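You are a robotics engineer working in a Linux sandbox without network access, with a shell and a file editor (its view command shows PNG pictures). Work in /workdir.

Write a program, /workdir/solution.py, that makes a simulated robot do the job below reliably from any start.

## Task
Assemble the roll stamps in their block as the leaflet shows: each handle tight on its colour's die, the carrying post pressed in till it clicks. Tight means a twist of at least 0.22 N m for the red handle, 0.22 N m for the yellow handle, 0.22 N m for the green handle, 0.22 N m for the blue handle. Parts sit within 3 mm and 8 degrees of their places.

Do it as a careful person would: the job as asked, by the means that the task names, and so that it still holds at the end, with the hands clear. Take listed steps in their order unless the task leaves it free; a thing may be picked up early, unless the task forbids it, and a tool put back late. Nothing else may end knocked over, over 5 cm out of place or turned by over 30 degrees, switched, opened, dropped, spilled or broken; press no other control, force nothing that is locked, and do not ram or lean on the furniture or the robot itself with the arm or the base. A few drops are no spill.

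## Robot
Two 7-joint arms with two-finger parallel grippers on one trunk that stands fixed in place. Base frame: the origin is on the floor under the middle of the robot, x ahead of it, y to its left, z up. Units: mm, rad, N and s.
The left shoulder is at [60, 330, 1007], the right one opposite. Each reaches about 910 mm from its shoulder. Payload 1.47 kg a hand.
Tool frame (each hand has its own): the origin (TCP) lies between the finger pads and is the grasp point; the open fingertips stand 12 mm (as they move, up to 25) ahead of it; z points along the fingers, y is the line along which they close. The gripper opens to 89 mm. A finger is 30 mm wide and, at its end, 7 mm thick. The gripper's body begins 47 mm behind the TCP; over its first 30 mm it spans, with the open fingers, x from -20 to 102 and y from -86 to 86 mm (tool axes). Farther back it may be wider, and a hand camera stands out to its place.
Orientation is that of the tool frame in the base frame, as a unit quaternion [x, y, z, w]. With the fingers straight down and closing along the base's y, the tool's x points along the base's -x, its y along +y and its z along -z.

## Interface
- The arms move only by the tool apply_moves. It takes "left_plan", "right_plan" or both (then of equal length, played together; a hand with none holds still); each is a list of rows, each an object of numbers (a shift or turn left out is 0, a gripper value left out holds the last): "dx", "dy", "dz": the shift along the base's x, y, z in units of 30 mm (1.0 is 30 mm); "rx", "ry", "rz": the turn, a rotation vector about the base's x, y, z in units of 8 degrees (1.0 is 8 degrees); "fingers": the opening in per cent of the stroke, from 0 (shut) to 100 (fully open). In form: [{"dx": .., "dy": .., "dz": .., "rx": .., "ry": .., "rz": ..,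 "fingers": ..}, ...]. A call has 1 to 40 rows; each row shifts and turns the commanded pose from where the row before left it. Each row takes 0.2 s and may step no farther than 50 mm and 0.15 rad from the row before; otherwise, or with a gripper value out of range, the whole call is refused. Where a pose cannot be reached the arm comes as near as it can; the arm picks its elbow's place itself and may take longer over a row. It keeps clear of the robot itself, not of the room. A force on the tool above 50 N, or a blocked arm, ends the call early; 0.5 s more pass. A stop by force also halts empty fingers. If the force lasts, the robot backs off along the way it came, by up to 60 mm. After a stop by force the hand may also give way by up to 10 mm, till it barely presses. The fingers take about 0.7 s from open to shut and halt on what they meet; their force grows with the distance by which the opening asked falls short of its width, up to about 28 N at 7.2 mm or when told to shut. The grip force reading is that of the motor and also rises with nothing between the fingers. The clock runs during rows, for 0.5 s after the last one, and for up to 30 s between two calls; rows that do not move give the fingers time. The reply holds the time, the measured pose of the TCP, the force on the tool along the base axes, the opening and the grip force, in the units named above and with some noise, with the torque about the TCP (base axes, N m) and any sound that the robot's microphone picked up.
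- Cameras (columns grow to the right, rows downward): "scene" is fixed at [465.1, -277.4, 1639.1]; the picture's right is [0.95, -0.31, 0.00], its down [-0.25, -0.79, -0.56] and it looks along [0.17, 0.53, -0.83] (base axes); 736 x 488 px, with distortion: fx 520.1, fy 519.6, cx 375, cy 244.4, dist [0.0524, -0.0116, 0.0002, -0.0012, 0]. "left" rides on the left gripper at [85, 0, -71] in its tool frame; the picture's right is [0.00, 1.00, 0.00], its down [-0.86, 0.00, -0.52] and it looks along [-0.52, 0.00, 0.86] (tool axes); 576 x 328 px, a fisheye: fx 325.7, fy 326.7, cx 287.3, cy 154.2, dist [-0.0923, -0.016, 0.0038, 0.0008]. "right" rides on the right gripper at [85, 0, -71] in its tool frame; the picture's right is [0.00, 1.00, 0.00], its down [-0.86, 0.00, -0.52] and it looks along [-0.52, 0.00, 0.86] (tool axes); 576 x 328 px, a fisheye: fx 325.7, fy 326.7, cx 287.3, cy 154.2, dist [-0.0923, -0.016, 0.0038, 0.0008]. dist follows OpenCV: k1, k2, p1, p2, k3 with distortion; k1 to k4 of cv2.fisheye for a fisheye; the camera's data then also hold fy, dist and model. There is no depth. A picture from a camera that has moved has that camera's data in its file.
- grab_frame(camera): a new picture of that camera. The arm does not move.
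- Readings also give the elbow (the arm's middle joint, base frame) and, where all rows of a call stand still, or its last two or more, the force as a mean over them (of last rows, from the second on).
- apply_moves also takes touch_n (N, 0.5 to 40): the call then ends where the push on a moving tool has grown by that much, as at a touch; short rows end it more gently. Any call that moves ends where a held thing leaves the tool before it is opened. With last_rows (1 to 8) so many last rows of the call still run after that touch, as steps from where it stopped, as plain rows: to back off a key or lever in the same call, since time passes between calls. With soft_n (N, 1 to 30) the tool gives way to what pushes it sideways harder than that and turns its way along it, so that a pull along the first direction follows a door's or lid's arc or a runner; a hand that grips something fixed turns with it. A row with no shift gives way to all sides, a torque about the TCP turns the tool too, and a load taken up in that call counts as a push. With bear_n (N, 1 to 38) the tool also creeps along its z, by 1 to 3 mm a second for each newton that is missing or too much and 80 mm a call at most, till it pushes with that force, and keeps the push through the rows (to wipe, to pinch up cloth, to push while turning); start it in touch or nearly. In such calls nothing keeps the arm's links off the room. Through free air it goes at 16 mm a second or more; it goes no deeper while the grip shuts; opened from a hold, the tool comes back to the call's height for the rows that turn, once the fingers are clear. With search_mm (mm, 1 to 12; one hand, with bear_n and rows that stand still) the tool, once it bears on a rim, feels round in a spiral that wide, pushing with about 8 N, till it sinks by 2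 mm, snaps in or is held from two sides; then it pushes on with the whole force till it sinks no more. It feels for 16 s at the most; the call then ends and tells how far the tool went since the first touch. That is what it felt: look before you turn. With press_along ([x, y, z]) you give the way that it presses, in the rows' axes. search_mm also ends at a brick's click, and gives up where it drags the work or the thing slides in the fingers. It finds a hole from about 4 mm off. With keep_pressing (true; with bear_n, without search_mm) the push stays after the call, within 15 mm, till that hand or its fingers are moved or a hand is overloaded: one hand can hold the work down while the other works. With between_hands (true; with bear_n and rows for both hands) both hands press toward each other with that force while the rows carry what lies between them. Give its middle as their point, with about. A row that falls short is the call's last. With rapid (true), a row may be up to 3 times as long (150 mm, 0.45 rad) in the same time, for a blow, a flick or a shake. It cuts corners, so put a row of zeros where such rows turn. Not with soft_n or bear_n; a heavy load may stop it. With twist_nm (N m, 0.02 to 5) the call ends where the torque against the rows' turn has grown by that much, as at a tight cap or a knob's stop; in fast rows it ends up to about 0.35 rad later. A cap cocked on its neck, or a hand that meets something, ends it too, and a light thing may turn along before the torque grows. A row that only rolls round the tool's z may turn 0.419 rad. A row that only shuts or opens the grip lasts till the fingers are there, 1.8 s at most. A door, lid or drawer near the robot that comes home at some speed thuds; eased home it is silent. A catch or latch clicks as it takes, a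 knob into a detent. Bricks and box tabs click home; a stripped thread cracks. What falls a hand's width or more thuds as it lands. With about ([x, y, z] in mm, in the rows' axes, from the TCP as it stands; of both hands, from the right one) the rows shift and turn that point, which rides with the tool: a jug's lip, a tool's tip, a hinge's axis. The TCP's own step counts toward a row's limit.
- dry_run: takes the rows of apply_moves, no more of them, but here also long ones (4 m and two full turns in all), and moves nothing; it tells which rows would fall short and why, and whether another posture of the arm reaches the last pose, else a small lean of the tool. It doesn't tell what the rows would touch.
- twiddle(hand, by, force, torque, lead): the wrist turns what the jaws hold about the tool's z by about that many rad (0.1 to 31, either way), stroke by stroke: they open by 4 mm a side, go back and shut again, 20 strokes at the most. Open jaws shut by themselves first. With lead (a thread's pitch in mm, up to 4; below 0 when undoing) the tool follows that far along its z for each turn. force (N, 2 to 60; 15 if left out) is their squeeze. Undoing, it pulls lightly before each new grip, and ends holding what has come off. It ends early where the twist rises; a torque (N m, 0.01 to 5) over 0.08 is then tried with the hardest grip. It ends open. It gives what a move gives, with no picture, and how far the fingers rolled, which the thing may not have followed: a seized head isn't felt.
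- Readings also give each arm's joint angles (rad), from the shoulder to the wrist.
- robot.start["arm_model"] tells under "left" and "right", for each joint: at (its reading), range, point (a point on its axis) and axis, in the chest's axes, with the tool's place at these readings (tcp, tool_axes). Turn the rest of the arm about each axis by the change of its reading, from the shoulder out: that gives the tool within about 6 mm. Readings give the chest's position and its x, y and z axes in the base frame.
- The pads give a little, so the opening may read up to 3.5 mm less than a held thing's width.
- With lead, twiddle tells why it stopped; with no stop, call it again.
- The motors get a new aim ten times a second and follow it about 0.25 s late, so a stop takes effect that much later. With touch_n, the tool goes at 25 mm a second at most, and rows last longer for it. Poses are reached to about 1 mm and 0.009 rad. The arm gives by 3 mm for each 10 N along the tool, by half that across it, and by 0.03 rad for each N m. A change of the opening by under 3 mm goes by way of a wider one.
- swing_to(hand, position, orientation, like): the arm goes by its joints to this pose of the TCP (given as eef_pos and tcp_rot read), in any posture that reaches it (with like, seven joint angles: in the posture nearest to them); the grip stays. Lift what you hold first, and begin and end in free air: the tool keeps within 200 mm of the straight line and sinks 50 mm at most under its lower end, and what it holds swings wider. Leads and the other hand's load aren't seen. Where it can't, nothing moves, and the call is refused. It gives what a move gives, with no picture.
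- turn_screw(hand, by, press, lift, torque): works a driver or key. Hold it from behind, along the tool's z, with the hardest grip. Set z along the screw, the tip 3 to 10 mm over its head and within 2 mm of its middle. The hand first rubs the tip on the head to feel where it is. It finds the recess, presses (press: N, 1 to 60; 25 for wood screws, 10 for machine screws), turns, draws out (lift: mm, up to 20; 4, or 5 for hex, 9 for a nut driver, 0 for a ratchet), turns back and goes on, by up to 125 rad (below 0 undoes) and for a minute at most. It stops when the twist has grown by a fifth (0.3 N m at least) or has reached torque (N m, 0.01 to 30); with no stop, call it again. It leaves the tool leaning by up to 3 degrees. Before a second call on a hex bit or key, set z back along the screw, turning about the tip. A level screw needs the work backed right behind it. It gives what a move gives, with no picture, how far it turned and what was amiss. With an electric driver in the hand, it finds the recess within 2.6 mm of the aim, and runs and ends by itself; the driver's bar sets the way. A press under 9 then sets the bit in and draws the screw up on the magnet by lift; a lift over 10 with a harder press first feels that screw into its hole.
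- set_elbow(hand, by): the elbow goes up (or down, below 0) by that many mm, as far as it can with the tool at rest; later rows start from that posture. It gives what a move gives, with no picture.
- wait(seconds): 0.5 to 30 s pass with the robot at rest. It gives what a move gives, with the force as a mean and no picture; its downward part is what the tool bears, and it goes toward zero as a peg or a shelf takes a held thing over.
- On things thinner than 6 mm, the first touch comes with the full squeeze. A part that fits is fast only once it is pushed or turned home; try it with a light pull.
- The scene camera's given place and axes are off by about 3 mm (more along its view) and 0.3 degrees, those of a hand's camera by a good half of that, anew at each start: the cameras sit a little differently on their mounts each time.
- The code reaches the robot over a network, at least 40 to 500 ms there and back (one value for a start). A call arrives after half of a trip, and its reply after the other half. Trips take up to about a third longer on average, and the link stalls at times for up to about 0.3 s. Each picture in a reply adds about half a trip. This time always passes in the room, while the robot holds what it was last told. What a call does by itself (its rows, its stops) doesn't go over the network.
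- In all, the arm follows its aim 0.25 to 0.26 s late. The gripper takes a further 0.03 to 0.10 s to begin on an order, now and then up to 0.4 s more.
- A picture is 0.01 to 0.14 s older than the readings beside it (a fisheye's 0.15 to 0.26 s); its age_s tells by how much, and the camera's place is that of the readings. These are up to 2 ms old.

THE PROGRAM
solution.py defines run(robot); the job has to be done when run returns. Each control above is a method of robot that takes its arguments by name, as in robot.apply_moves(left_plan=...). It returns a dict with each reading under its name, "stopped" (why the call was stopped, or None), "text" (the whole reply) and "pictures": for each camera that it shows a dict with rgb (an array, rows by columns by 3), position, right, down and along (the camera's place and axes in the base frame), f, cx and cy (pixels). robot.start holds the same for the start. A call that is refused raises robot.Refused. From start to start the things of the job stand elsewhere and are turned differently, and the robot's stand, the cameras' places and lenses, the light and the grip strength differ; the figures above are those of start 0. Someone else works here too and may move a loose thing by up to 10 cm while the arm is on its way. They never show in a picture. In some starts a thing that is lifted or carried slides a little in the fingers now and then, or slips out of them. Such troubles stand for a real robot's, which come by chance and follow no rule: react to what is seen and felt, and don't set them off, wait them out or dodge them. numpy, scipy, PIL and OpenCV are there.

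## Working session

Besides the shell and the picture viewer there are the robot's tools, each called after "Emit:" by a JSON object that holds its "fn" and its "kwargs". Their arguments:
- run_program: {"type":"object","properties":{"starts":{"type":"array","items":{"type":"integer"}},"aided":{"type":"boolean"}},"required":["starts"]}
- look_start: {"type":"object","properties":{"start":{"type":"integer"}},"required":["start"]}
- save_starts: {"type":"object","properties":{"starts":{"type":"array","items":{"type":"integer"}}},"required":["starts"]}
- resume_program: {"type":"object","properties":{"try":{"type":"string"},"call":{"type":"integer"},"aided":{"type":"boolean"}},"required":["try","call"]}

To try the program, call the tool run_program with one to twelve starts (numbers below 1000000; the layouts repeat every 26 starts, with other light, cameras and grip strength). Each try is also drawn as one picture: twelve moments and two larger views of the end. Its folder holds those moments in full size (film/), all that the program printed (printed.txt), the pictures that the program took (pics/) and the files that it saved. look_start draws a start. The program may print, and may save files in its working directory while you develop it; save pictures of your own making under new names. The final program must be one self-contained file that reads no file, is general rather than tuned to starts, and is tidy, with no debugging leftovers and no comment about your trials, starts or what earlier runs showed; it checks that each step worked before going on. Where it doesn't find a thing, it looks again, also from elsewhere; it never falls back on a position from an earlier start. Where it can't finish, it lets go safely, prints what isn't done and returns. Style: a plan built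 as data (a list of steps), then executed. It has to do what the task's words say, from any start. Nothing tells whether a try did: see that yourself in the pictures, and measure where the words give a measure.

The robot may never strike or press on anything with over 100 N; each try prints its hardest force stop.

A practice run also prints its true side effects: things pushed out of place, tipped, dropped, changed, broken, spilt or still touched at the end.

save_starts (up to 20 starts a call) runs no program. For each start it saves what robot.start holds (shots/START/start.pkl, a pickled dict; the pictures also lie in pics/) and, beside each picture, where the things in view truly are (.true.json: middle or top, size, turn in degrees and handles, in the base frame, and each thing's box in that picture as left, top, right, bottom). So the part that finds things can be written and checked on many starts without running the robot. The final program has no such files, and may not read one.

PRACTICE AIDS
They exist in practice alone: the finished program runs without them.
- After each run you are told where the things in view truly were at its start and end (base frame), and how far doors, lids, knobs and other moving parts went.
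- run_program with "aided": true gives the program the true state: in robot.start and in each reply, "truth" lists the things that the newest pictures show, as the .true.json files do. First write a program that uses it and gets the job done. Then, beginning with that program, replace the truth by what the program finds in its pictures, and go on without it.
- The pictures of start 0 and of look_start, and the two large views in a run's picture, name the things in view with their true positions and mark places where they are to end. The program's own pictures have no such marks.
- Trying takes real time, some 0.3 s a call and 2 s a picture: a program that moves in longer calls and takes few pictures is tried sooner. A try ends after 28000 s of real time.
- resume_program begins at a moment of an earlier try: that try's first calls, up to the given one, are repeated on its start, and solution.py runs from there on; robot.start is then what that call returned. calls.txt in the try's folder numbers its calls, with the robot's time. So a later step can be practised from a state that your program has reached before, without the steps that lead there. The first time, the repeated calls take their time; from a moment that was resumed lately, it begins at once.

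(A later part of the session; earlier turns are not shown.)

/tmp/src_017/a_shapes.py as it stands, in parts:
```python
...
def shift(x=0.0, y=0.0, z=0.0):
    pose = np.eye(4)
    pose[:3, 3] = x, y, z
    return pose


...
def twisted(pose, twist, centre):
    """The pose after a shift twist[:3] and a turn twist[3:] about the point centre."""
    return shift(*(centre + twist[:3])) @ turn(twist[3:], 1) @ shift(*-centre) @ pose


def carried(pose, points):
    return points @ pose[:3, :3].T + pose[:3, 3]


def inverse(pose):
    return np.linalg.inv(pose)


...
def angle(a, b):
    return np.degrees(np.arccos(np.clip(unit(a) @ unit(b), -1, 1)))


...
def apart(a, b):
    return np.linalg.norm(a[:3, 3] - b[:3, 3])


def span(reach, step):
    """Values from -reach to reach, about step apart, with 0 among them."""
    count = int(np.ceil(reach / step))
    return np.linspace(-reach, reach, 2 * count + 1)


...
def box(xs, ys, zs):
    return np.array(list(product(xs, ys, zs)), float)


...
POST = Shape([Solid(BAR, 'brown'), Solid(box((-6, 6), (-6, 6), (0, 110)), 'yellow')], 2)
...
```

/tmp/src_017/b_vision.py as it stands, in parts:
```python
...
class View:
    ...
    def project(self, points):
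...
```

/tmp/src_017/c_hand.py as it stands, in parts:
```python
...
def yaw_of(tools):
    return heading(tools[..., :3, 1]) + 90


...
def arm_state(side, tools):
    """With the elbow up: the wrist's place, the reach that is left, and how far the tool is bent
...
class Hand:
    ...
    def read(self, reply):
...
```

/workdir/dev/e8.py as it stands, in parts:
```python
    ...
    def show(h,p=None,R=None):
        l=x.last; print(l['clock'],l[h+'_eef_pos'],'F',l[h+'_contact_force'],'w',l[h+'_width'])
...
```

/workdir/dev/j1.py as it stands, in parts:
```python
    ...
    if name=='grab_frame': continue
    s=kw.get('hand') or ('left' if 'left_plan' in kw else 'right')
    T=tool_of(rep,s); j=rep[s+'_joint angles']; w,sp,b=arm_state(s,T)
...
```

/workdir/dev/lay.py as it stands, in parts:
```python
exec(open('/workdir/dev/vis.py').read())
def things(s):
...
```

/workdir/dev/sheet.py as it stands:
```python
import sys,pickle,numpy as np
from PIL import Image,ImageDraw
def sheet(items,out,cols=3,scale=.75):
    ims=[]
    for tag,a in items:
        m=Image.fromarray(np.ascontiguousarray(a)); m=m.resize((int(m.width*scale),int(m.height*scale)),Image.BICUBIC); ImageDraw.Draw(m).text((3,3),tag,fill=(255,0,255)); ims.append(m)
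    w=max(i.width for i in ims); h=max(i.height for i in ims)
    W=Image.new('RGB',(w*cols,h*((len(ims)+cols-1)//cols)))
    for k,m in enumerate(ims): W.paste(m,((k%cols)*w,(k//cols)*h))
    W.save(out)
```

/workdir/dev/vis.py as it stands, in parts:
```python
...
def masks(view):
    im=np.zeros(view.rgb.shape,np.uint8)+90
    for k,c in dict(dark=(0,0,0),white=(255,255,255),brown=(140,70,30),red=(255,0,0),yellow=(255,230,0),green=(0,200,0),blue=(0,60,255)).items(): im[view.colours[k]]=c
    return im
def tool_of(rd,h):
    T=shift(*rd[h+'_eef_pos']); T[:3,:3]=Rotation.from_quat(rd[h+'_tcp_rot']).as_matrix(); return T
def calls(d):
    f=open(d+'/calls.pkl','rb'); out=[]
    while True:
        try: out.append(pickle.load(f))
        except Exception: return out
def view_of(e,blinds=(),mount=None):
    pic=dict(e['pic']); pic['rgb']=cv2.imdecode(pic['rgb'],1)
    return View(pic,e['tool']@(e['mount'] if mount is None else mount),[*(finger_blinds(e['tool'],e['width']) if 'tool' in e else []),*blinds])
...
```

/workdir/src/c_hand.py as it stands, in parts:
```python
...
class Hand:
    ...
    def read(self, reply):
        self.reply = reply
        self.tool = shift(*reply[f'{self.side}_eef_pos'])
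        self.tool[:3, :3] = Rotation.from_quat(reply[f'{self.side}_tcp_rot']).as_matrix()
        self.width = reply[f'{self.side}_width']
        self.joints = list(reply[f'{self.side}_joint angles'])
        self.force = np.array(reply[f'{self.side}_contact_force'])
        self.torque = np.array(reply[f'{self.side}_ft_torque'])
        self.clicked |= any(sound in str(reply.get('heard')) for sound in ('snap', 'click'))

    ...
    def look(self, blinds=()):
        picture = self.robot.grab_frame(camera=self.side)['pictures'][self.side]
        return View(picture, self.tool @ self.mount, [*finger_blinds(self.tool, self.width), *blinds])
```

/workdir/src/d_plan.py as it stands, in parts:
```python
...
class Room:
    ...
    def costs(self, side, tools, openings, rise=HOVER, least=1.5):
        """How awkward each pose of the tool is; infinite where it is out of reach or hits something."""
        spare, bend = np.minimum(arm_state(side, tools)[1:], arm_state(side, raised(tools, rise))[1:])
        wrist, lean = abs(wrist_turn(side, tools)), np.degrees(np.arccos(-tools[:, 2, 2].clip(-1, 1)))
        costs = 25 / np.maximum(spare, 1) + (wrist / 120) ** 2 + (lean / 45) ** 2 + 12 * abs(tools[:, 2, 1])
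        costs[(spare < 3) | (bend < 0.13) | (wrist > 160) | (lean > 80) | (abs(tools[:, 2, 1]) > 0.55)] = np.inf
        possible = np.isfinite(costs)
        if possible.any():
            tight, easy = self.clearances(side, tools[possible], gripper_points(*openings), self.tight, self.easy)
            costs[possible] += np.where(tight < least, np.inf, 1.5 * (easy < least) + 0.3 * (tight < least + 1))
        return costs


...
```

View /workdir/pics/show.png

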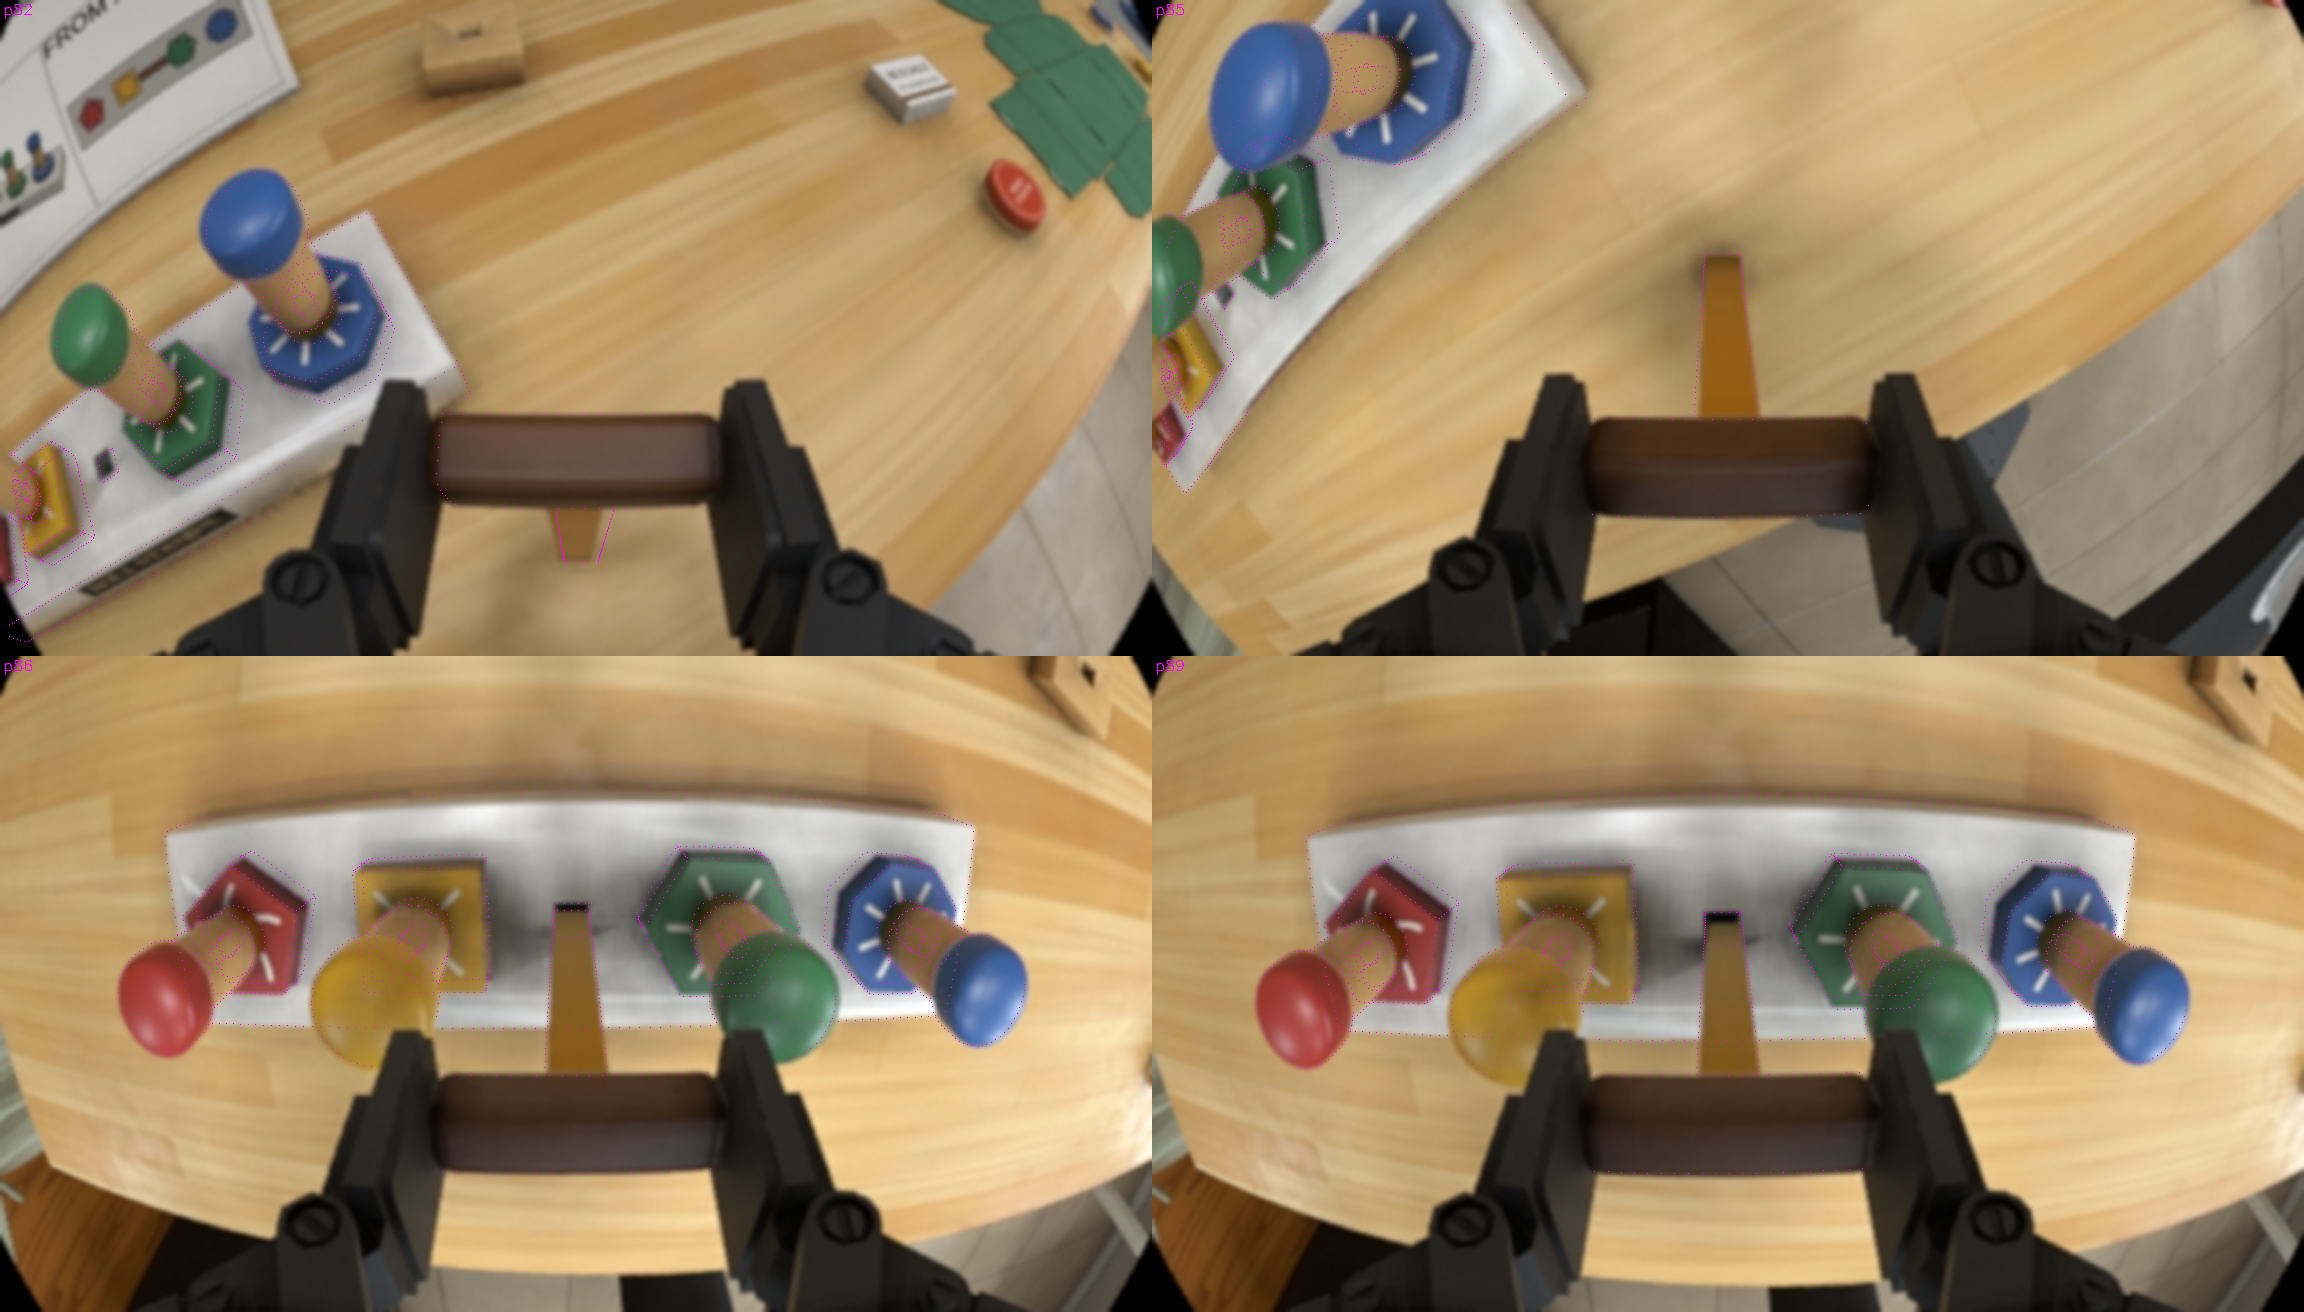

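```bash
cd /workdir && python3 - <<'EOF'
import glob,re,collections
D=collections.defaultdict(list)
for f in sorted(glob.glob('runs/01[67]_start*/log.txt')):
    L=open(f).read().split('\n')
    for i,l in enumerate(L):
        m=re.search(r'lowered (\w+ ?\w*) (-?[\d.]+) ',l)
        if m:
            s=next((x for x in L[i+1:i+4] if ' sunk ' in x),''); s=re.search(r'sunk (-?[\d.]+)',s)
            k=m[1].split()[-1]; D[k].append('%.0f'%float(m[2])+('>%.0f'%float(s[1]) if s and abs(float(s[1])-float(m[2]))>.05 else ''))
for k,v in D.items(): print(k,' '.join(v))
for key in ('sight','seated','hold','measure block'):
    S=collections.defaultdict(list)
    for f in glob.glob('runs/017_start*/log.txt'):
        for m in re.finditer(key+r' (?:\w+ )?([a-z]+ )?(\d\.\d\d)',open(f).read()): S[m[1]].append(float(m[2]))
    print(key,{k:sorted(v)[:5]+[len(v)] for k,v in S.items()})
EOF
cat > dev/rep.py <<'EOF'
exec(open('/workdir/dev/vis.py').read())
C=calls(sys.argv[1])
for n,name,kw,rep,e in C:
    if int(sys.argv[2])<=n<=int(sys.argv[3]) and name!='grab_frame':
        h=kw.get('hand') or ('left' if 'left_plan' in kw else 'right'); T=tool_of(rep,h); _,sp,b=arm_state(h,T)
        t=rep['text']; i=t.find('out of reach')
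        print(n,name[:5],h[0],len(kw.get(h+'_plan',[])),{k:v for k,v in kw.items() if k.endswith(('_n','_mm','_nm'))},T[:3,3].round(1),'yaw%d lean%d sp%.0f b%.2f'%(yaw_of(T),angle(T[:3,2],-Z),sp,b),'w%.0f'%rep[h+'_width'],np.round(rep[h+'_joint angles'],2),rep[h+'_contact_force'],t[max(0,i-60):i+130].replace('\n',' ') if i>=0 else '')
EOF
python3 dev/rep.py runs/017_start10 455 461; python3 dev/rep.py runs/017_start0 423 428
```

```text
die 8>8 8>0 0 0 7>8 7>0 0 1 0 8>0 9>8 0 0 0 7>-0 9>0 0 0 0 4>-0 0 8>7 7>7 12>-0 0 0 7>0 7>0 0 -0 12>0 0 0 0 -0 0 -0 0 -0 -0 0 9>-0 6>-0 1 0 0 0 -0 7>0 0
ferrule 18>-1 0 -0 18>-0 17>-0 -0 17>-0 0 18>-0 0 -0 18>-0 0 0 17>0 -0 -0 0 -0 18>-0 18>0 -0 -0 17>-0 0 -0 -0 17>-0 0 0 17>-3 17>-3 18>-0 0 0 17>-1 18>-0 17>-0 0 0 0 0 0 0 0 0 -0 18>-0
handle 2 -0 2>-1 0 -0 4>-2 -0 -0 -0 0 -0 0 4>-3 0 -0 2>-3 0 -0 0 0 0 -0 -0 -0 1 -0 0 0 1 0 -0 0 -0 -0 0 0 0 4>-1 4>-1 0 0 -0 -0 -0 4>-1 0 -0 -0
post 10>0 1 1 1 1 12>11 11>10 10>1 1 1 1 1 12>-0
sight {'die ': [0.0, 0.0, 0.38, 0.63, 0.64, 142], 'ferrule ': [0.78, 0.79, 0.79, 0.8, 0.8, 125], 'handle ': [0.0, 0.0, 0.59, 0.6, 0.64, 150], None: [0.12, 0.52, 0.53, 0.55, 0.57, 64]}
seated {'die ': [0.7, 0.71, 0.71, 0.72, 0.72, 40], 'ferrule ': [0.63, 0.63, 0.65, 0.66, 0.66, 40], 'handle ': [0.7, 0.7, 0.71, 0.72, 0.72, 40], None: [0.02, 0.81, 0.85, 0.86, 0.86, 10]}
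hold {'die ': [0.29, 0.44, 0.52, 0.56, 0.56, 51], 'ferrule ': [0.67, 0.69, 0.73, 0.73, 0.74, 53], 'handle ': [0.34, 0.65, 0.66, 0.67, 0.68, 55], None: [0.72, 0.73, 0.76, 0.79, 0.79, 25]}
measure block {None: [0.67, 0.7, 0.7, 0.71, 0.71, 131]}
455 apply l 1 {} [726.5  70.  843.9] yaw49 lean10 sp18 b0.92 w45 [ 0.47  1.02 -0.11  0.88 -0.08  1.2   1.31] [-0.5, -0.8, 0.4] 
456 apply l 3 {} [726.6  71.  842.6] yaw63 lean9 sp7 b0.96 w45 [ 0.48  1.12 -0.15  0.68 -0.04  1.34  1.54] [0.7, -0.4, -1.4] 
457 apply l 4 {} [727.3  71.6 878.1] yaw63 lean10 sp1 b0.98 w45 [ 0.47  1.17 -0.15  0.5  -0.04  1.48  1.52] [-0.3, 1.1, -0.3] 
458 apply l 15 {} [724.2  73.1 907.9] yaw63 lean9 sp1 b0.98 w70 [ 0.47  1.13 -0.15  0.48 -0.04  1.52  1.52] [0.2, -0.1, 0.5]  1.518, 1.518] left_elbow: [318.3, 207.7, 1085.2] left hand out of reach, approached as far as the arm can: row 2 (row 2: the arm is stretched; short by 11.0 mm and 0.0 rad) right_eef_pos: [
459 swing l 0 {} [724.4  73.  907.4] yaw63 lean10 sp1 b0.98 w70 [ 0.47  1.13 -0.15  0.49 -0.04  1.52  1.52] [-0.4, -0.5, 0.8] 
460 apply l 12 {} [730.9  56.6 911.9] yaw52 lean13 sp0 b0.97 w70 [ 0.49  1.18 -0.16  0.39 -0.08  1.51  1.36] [-0.1, -0.4, 0.0] , 1.511, 1.36] left_elbow: [321.3, 199.0, 1072.1] left hand out of reach, approached as far as the arm can: row 2 (row 2: the arm is stretched; short by 8.0 mm and 0.07 rad) right_eef_pos: [
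461 apply l 1 {} [730.9  56.7 911.5] yaw52 lean13 sp0 b0.97 w70 [ 0.49  1.18 -0.16  0.39 -0.08  1.51  1.36] [-0.3, -1.0, -0.6] 
423 apply l 3 {} [739.5  71.  843.5] yaw53 lean15 sp8 b0.92 w44 [ 0.55  1.12 -0.28  0.72 -0.    1.26  1.37] [-0.6, -0.8, -0.4] 
424 apply l 4 {} [737.8  70.1 889.3] yaw54 lean15 sp2 b0.95 w44 [ 0.53  1.13 -0.28  0.57 -0.    1.4   1.36] [0.8, 0.3, 0.6] 
425 apply l 12 {} [737.6  70.3 903. ] yaw54 lean15 sp-0 b0.96 w70 [ 0.51  1.18 -0.28  0.44  0.    1.48  1.36] [-0.1, 0.6, 1.6]  1.482, 1.358] left_elbow: [319.5, 200.8, 1073.1] left hand out of reach, approached as far as the arm can: row 1 (row 1: the arm is stretched; short by 17.0 mm and 0.0 rad) right_eef_pos: [
426 swing l 0 {} [737.4  70.7 902.3] yaw54 lean15 sp-0 b0.96 w70 [ 0.51  1.19 -0.27  0.41  0.    1.5   1.36] [0.5, -0.9, 0.4] 
427 apply l 10 {} [742.9  67.6 904.2] yaw50 lean17 sp0 b0.95 w70 [ 0.51  1.25 -0.29  0.32 -0.02  1.51  1.31] [-0.1, -0.3, -1.0]  1.508, 1.312] left_elbow: [324.7, 201.7, 1052.2] left hand out of reach, approached as far as the arm can: row 1 (row 1: the arm is stretched; short by 10.0 mm and 0.07 rad) right_eef_pos: 
428 apply l 1 {} [742.9  67.8 904. ] yaw50 lean17 sp0 b0.95 w70 [ 0.51  1.25 -0.29  0.32 -0.02  1.51  1.31] [0.0, -0.5, 0.2] 
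```

```bash
cd /workdir && grep -n "green die" runs/017_start17/log.txt | cut -c1-170; python3 dev/rep.py runs/017_start17 61 68;  python3 dev/rep.py runs/017_start17 92 100; python3 dev/rep.py runs/017_start17 183 188; grep "yellow ferrule" runs/017_start17/log.txt | head -5 | cut -c1-170; python3 dev/show.py runs/017_start17 24 25 36 37 66 67
```

```text
16:16 32s p6 assigned green die 0.71 <922.1 492.7 740.0|0.0 0.0 42.4>
44:61 129s p23 STEP place_part green die
45:61 129s p23 plan green die left [36 7.00 50] rest <909.2 488.4 786.4|-154.5 -25.0 -72.0> <570.0 420.0 740.0|0.0 -0.0 -90.0>
46:63 136s p24 sight green die 0.78 <-0.6 -2.4 0.0|-0.0 -0.0 -0.3>
47:65 138s p25 sight green die 0.80 <0.1 0.0 0.0|-0.0 -0.0 -0.0>
48:67 143s p25 TROUBLE the fingers met something on their way to the green die
49:67 143s p25 STEP place_part green die
51:85 175s p31 assigned green die 0.72 <921.9 491.3 740.0|0.0 0.0 41.9>
52:91 189s p34 locate green die [921.94 491.32 753.25] left 3 0.77 <921.9 490.9 740.0|0.0 0.0 42.0>
53:91 189s p34 plan green die left [24 7.00 50] rest <911.6 489.8 790.2|-160.6 -8.5 -74.9> <570.0 260.0 740.0|-0.0 -0.0 -90.0>
54:93 198s p35 sight green die 0.78 <-0.1 -0.3 0.0|0.0 -0.0 0.2>
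55:95 201s p36 sight green die 0.80 <0.3 0.4 0.0|0.0 -0.0 0.9>
56:98 207s p37 sight green die 0.38 <-0.5 0.0 0.0|-0.0 0.0 -2.1>
57:99 208s p37 TROUBLE the green die is not where it was seen
58:99 208s p37 STEP place_part green die
60:117 240s p43 assigned green die 0.70 <922.9 485.0 740.0|0.0 0.0 42.2>
61:123 253s p46 locate green die [922.92 484.96 753.25] left 3 0.77 <922.9 484.5 740.0|0.0 0.0 42.3>
62:123 253s p46 plan green die left [0 50.23 55] rest <902.9 490.9 768.2|151.0 -23.5 78.6> <570.0 350.0 740.0|-0.0 -0.0 -60.0>
63:125 262s p47 sight green die 0.81 <-0.4 0.1 0.0|-0.0 0.0 -0.2>
64:127 264s p48 sight green die 0.80 <-0.2 0.1 0.0|0.0 -0.0 0.0>
65:130 270s p49 sight green die 0.66 <0.2 -0.5 0.0|0.0 -0.0 0.1>
66:130 270s p49 picked green die 49.90 <-11.6 0.1 33.9|-159.7 0.2 -82.9> <0.7 0.0 -1.5|-0.0 -0.0 0.1>
67:133 276s p50 hold green die 0.62 0.61 0.22 <-0.1 0.0 0.1|0.0 0.1 -0.0>
68:136 282s p50 plan green die left [0 50.23 10] seat <571.5 350.0 779.3|179.3 -0.0 15.7> <743.1 95.3 760.0|0.0 -0.0 -31.7>
69:138 286s p51 sight green die 0.79 <-0.1 -1.6 0.0|0.0 -0.0 0.0>
70:140 288s p52 sight green die 0.80 <-0.2 -0.1 0.0|0.0 -0.0 0.6>
71:143 294s p53 sight green die 0.80 <0.4 -0.9 0.0|-0.0 0.0 -0.5>
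72:143 294s p53 picked green die 50.00 <-8.0 0.0 39.2|-178.9 -0.7 -15.8> <-0.1 -0.0 -0.2|-0.0 0.0 -0.1>
73:146 300s p54 hold green die 0.72 0.76 1.13 <0.6 0.0 0.3|0.0 -1.4 0.0>
75:148 305s p54 lowered green die 0.10 [-1.30 0.60 2.90] <-0.5 -0.3 -0.2|-0.2 0.1 -0.2>
77:151 308s p55 seated green die 0.74 <-0.1 0.2 0.0|0.0 0.0 0.9>
62 apply l 15 {} [908.7 488.8 847.1] yaw18 lean49 sp19 b0.17 w23 [-0.    1.25 -0.34  0.88  0.27  0.19  0.1 ] [1.1, -0.6, -0.3] 
64 apply l 4 {} [908.3 486.3 810.6] yaw17 lean50 sp16 b0.12 w23 [-0.02  1.33 -0.32  0.84  0.27  0.14  0.1 ] [-0.3, 0.2, 1.1] 
66 apply l 13 {'touch_n': 6} [909.  486.3 791.5] yaw17 lean50 sp13 b0.11 w23 [-0.03  1.39 -0.32  0.78  0.27  0.13  0.12] [-1.4, 0.3, 4.0] 
67 apply l 1 {} [909.  486.3 791.5] yaw17 lean50 sp13 b0.11 w23 [-0.03  1.39 -0.32  0.78  0.27  0.13  0.12] [-1.2, 0.2, 3.3] 
68 swing l 0 {} [908.9 486.5 791.5] yaw17 lean50 sp13 b0.11 w23 [-0.03  1.39 -0.32  0.79  0.27  0.13  0.12] [-0.6, -0.3, 0.8] 
92 apply l 6 {} [912.2 489.6 849.6] yaw6 lean49 sp16 b0.19 w23 [-0.29  1.25  0.2   0.85 -0.17  0.19 -0.05] [0.4, 0.1, -0.5] 
94 apply l 4 {} [912.4 488.6 815.5] yaw5 lean49 sp13 b0.16 w23 [-0.28  1.33  0.2   0.79 -0.17  0.17 -0.06] [-0.4, -0.9, 1.3] 
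96 apply l 13 {'touch_n': 6} [912.6 490.2 791.5] yaw6 lean49 sp9 b0.15 w23 [-0.26  1.4   0.18  0.72 -0.16  0.16 -0.04] [0.2, 0.5, 1.2] 
97 apply l 1 {} [912.8 490.1 791.3] yaw6 lean49 sp8 b0.15 w8 [-0.26  1.4   0.18  0.72 -0.16  0.16 -0.04] [-0.1, 0.5, 1.9] 
99 apply l 1 {} [912.7 490.  791.5] yaw6 lean49 sp9 b0.15 w23 [-0.26  1.4   0.18  0.72 -0.16  0.16 -0.04] [-0.7, -0.6, 1.0] 
100 swing l 0 {} [912.7 490.  791.5] yaw6 lean49 sp9 b0.15 w23 [-0.26  1.4   0.18  0.72 -0.16  0.16 -0.04] [-0.3, -0.3, 1.0] 
184 apply l 4 {} [630.4 281.2 793.9] yaw0 lean5 sp173 b0.60 w41 [-0.37  0.58  0.5   1.88 -0.42  0.69  0.36] [-0.4, -0.2, -0.4] 
186 apply l 13 {'touch_n': 6} [630.4 281.1 770.7] yaw0 lean5 sp174 b0.56 w41 [-0.35  0.62  0.47  1.88 -0.44  0.65  0.38] [0.4, -0.6, 0.1] 
187 apply l 1 {} [630.6 281.1 771.1] yaw0 lean5 sp174 b0.56 w41 [-0.35  0.62  0.47  1.88 -0.44  0.65  0.38] [-0.2, 0.0, 0.0] 
188 swing l 0 {} [630.6 281.1 771. ] yaw0 lean5 sp174 b0.56 w41 [-0.35  0.62  0.47  1.88 -0.44  0.65  0.38] [-0.2, 0.8, 0.5] 
16 32s p6 assigned yellow ferrule 0.85 <634.5 283.0 740.0|0.0 0.0 0.1>
181 359s p65 STEP place_part yellow ferrule
181 359s p65 plan yellow ferrule left [0 25 5] seat <632.5 283.0 768.1|-179.8 -0.1 -7.9> <746.4 201.5 784.0|0.0 -0.0 -16.9>
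183 362s p66 sight yellow ferrule 0.85 <-1.3 -2.4 0.0|0.0 -0.0 -0.0>
185 364s p67 sight yellow ferrule 0.82 <0.1 0.3 0.0|-0.0 0.0 -0.0>
```

View /workdir/pics/show.png

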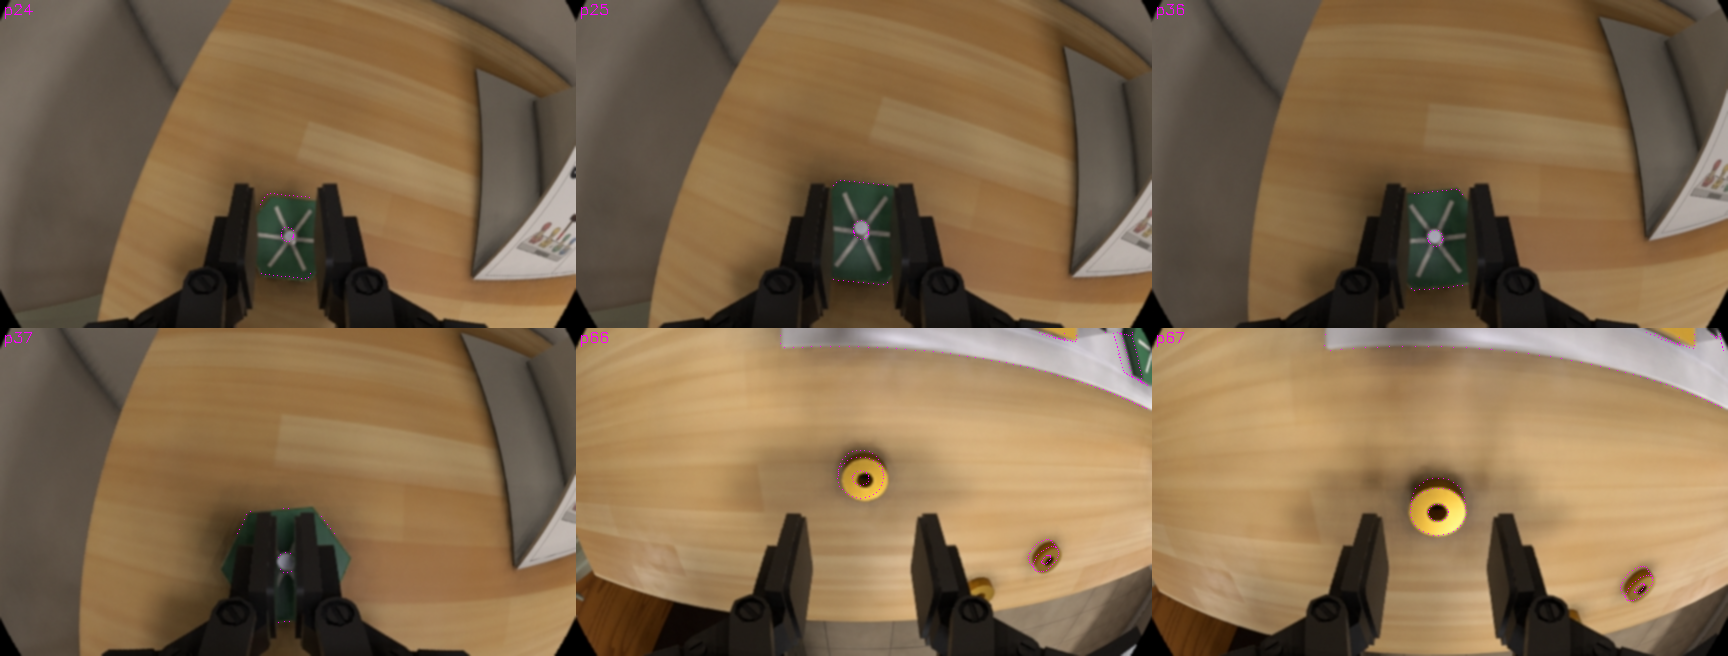

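```bash
cd /workdir && cat > dev/t9.py <<'EOF'
exec(open('/workdir/dev/vis.py').read())
pairs={}
for d in sorted(glob.glob('runs/017_start*')):
    aim={};prev=None
    for n,name,kw,rep,e in calls(d):
        if name=='grab_frame': continue
        if name=='swing_to':
            h=kw['hand']; T=shift(*kw['position']); T[:3,:3]=Rotation.from_quat(kw['orientation']).as_matrix(); aim[h]=T; prev=None; continue
        h='left' if 'left_plan' in kw else 'right'; T=aim[h].copy(); T0=T.copy()
        for r in kw[h+'_plan']:
            T[:3,3]+=30*np.array([r['dx'],r['dy'],r['dz']]); T[:3,:3]=Rotation.from_rotvec(np.radians(8*np.array([r['rx'],r['ry'],r['rz']]))).as_matrix()@T[:3,:3]
        tool=tool_of(rep,h); aim[h]=tool if rep['stopped'] else T
        if rep['stopped'] or 'bear_n' in kw or 'out of reach' in rep['text'] or np.linalg.norm(rep[h+'_contact_force'])>2.5: prev=None; continue
        err=np.r_[tool[:3,3]-T[:3,3],np.degrees(Rotation.from_matrix(tool[:3,:3]@T[:3,:3].T).as_rotvec())]; dist=apart(T,T0)
        if prev is not None and angle(T[:3,0],T0[:3,0])<20: pairs.setdefault('0' if dist<.01 else '<12' if dist<12 else '<50' if dist<50 else 'far',[]).append((prev,err))
        prev=err
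for k,v in pairs.items():
    a,b=np.array(v).transpose(1,0,2); print(k,len(v),'mean',b.mean(0).round(2),'sd',b.std(0).round(2),'sd diff',(b-a).std(0).round(2),'corr',np.round([np.corrcoef(a[:,i],b[:,i])[0,1] for i in range(6)],2))
EOF
python3 dev/t9.py
```

```text
far 254 mean [-0.1  -0.01  0.24 -0.   -0.02 -0.02] sd [1.06 0.96 1.13 0.15 0.15 0.15] sd diff [1.07 1.09 1.16 0.17 0.18 0.2 ] corr [0.29 0.11 0.35 0.26 0.26 0.13]
<50 744 mean [-0.06  0.02  0.44  0.01 -0.01  0.02] sd [0.72 0.69 0.83 0.15 0.15 0.17] sd diff [0.73 0.7  0.81 0.07 0.08 0.12] corr [0.48 0.47 0.5  0.9  0.86 0.75]
0 720 mean [-0.05 -0.02  1.83 -0.01 -0.01  0.03] sd [0.62 0.68 1.46 0.14 0.14 0.29] sd diff [0.32 0.35 0.51 0.1  0.12 0.12] corr [0.87 0.87 0.94 0.79 0.7  0.91]
<12 191 mean [ 0.06  0.05  0.3   0.01 -0.05  0.05] sd [0.69 0.61 0.66 0.16 0.15 0.17] sd diff [0.45 0.53 0.42 0.1  0.09 0.11] corr [0.78 0.62 0.8  0.81 0.79 0.75]
```

```bash
cd /workdir && cat > dev/t10.py <<'EOF'
exec(open('/workdir/dev/vis.py').read())
def foot(view,tool,hold):
    pose=tool@hold; bar=carried(pose,POST.middle)
    face=6*np.sign(carried(inverse(pose),view.eye)[0])
    def brass(pose,zs):
        u,v=np.rint(view.project(carried(pose,box([face],[-3,0,3],zs)))).clip(0,view.size-1).astype(int).T
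        return view.colours['yellow'][v,u].mean()
    P=span(12,.1); poses=[twisted(pose,np.r_[0,0,0,p*pose[:3,1]],bar) for p in P]
    c=np.array([brass(p,np.arange(.5,8))-brass(p,-np.arange(.5,8)) for p in poses])
    return P[c>=c.max()-1e-9].mean(),c.max()
for d in sorted(glob.glob('runs/01[67]_start*')):
    out=[]
    for n,name,kw,rep,e in calls(d):
        if name=='grab_frame' and e.get('held')=='post' and abs((e['tool']@e['hold'])[2,3]-776)<6:
            p,c=foot(view_of(e),e['tool'],e['hold']); out.append('%.1f(%.2f)'%(p,c))
    print(d[5:],*out)
EOF
python3 dev/t10.py
```

```text
016_start3 3.1(0.42)
016_start4
016_start8 1.1(0.79)
017_start0 1.2(0.62)
017_start1 2.2(0.67)
017_start10 10.9(0.58)
017_start13 3.5(0.71) 2.0(0.46) 8.3(0.38) 9.1(0.71)
017_start16 7.5(0.71)
017_start17 7.8(0.50)
017_start2 7.4(0.62)
017_start24 1.4(0.71)
017_start25 1.1(0.88)
017_start7 9.0(0.62) 10.4(0.58)
```

```bash
cd /workdir && cat > dev/t11.py <<'EOF'
exec(open('/workdir/dev/vis.py').read())
A=[];B=[]
for d in sorted(glob.glob('runs/01[67]_start*')):
    for n,name,kw,rep,e in calls(d):
        if name=='grab_frame' and e.get('held')=='post' and abs((e['tool']@e['hold'])[2,3]-776)<6:
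            v=view_of(e); p=e['tool']@e['hold']; c=v.project(carried(p,np.array([6.,0,0])))
            cut=lambda im:cv2.resize(cv2.getRectSubPix(im,(36,60),tuple(map(float,c))),None,fx=4,fy=4,interpolation=cv2.INTER_NEAREST)
            a=cut(v.rgb.astype(np.uint8)); b=cut(masks(v))
            for im in(a,b): cv2.line(im,(0,120),(20,120),(255,0,255))
            A.append(a);B.append(b)
            if len(A)in(1,5,9): print(cv2.cvtColor(cv2.getRectSubPix(v.rgb.astype(np.uint8),(1,12),(float(c[0]),float(c[1])+2)),cv2.COLOR_RGB2HSV)[:,0].tolist())
cv2.imwrite('pics/show.png',np.vstack([np.hstack(A),np.hstack(B)])[...,::-1])
EOF
python3 dev/t11.py
```

```text
[[12, 44, 29], [18, 98, 13], [15, 150, 17], [17, 134, 38], [17, 126, 67], [17, 135, 87], [17, 141, 94], [17, 148, 98], [17, 150, 100], [17, 151, 103], [17, 152, 106], [17, 154, 109]]
[[10, 9, 87], [8, 19, 54], [13, 60, 30], [16, 113, 34], [17, 116, 57], [18, 115, 82], [17, 115, 95], [17, 120, 100], [17, 121, 103], [17, 123, 106], [17, 123, 108], [17, 126, 111]]
[[21, 22, 115], [22, 24, 115], [21, 23, 112], [23, 21, 99], [25, 21, 72], [24, 33, 39], [20, 48, 16], [15, 102, 10], [15, 150, 17], [17, 138, 35], [19, 125, 59], [18, 123, 79]]
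```

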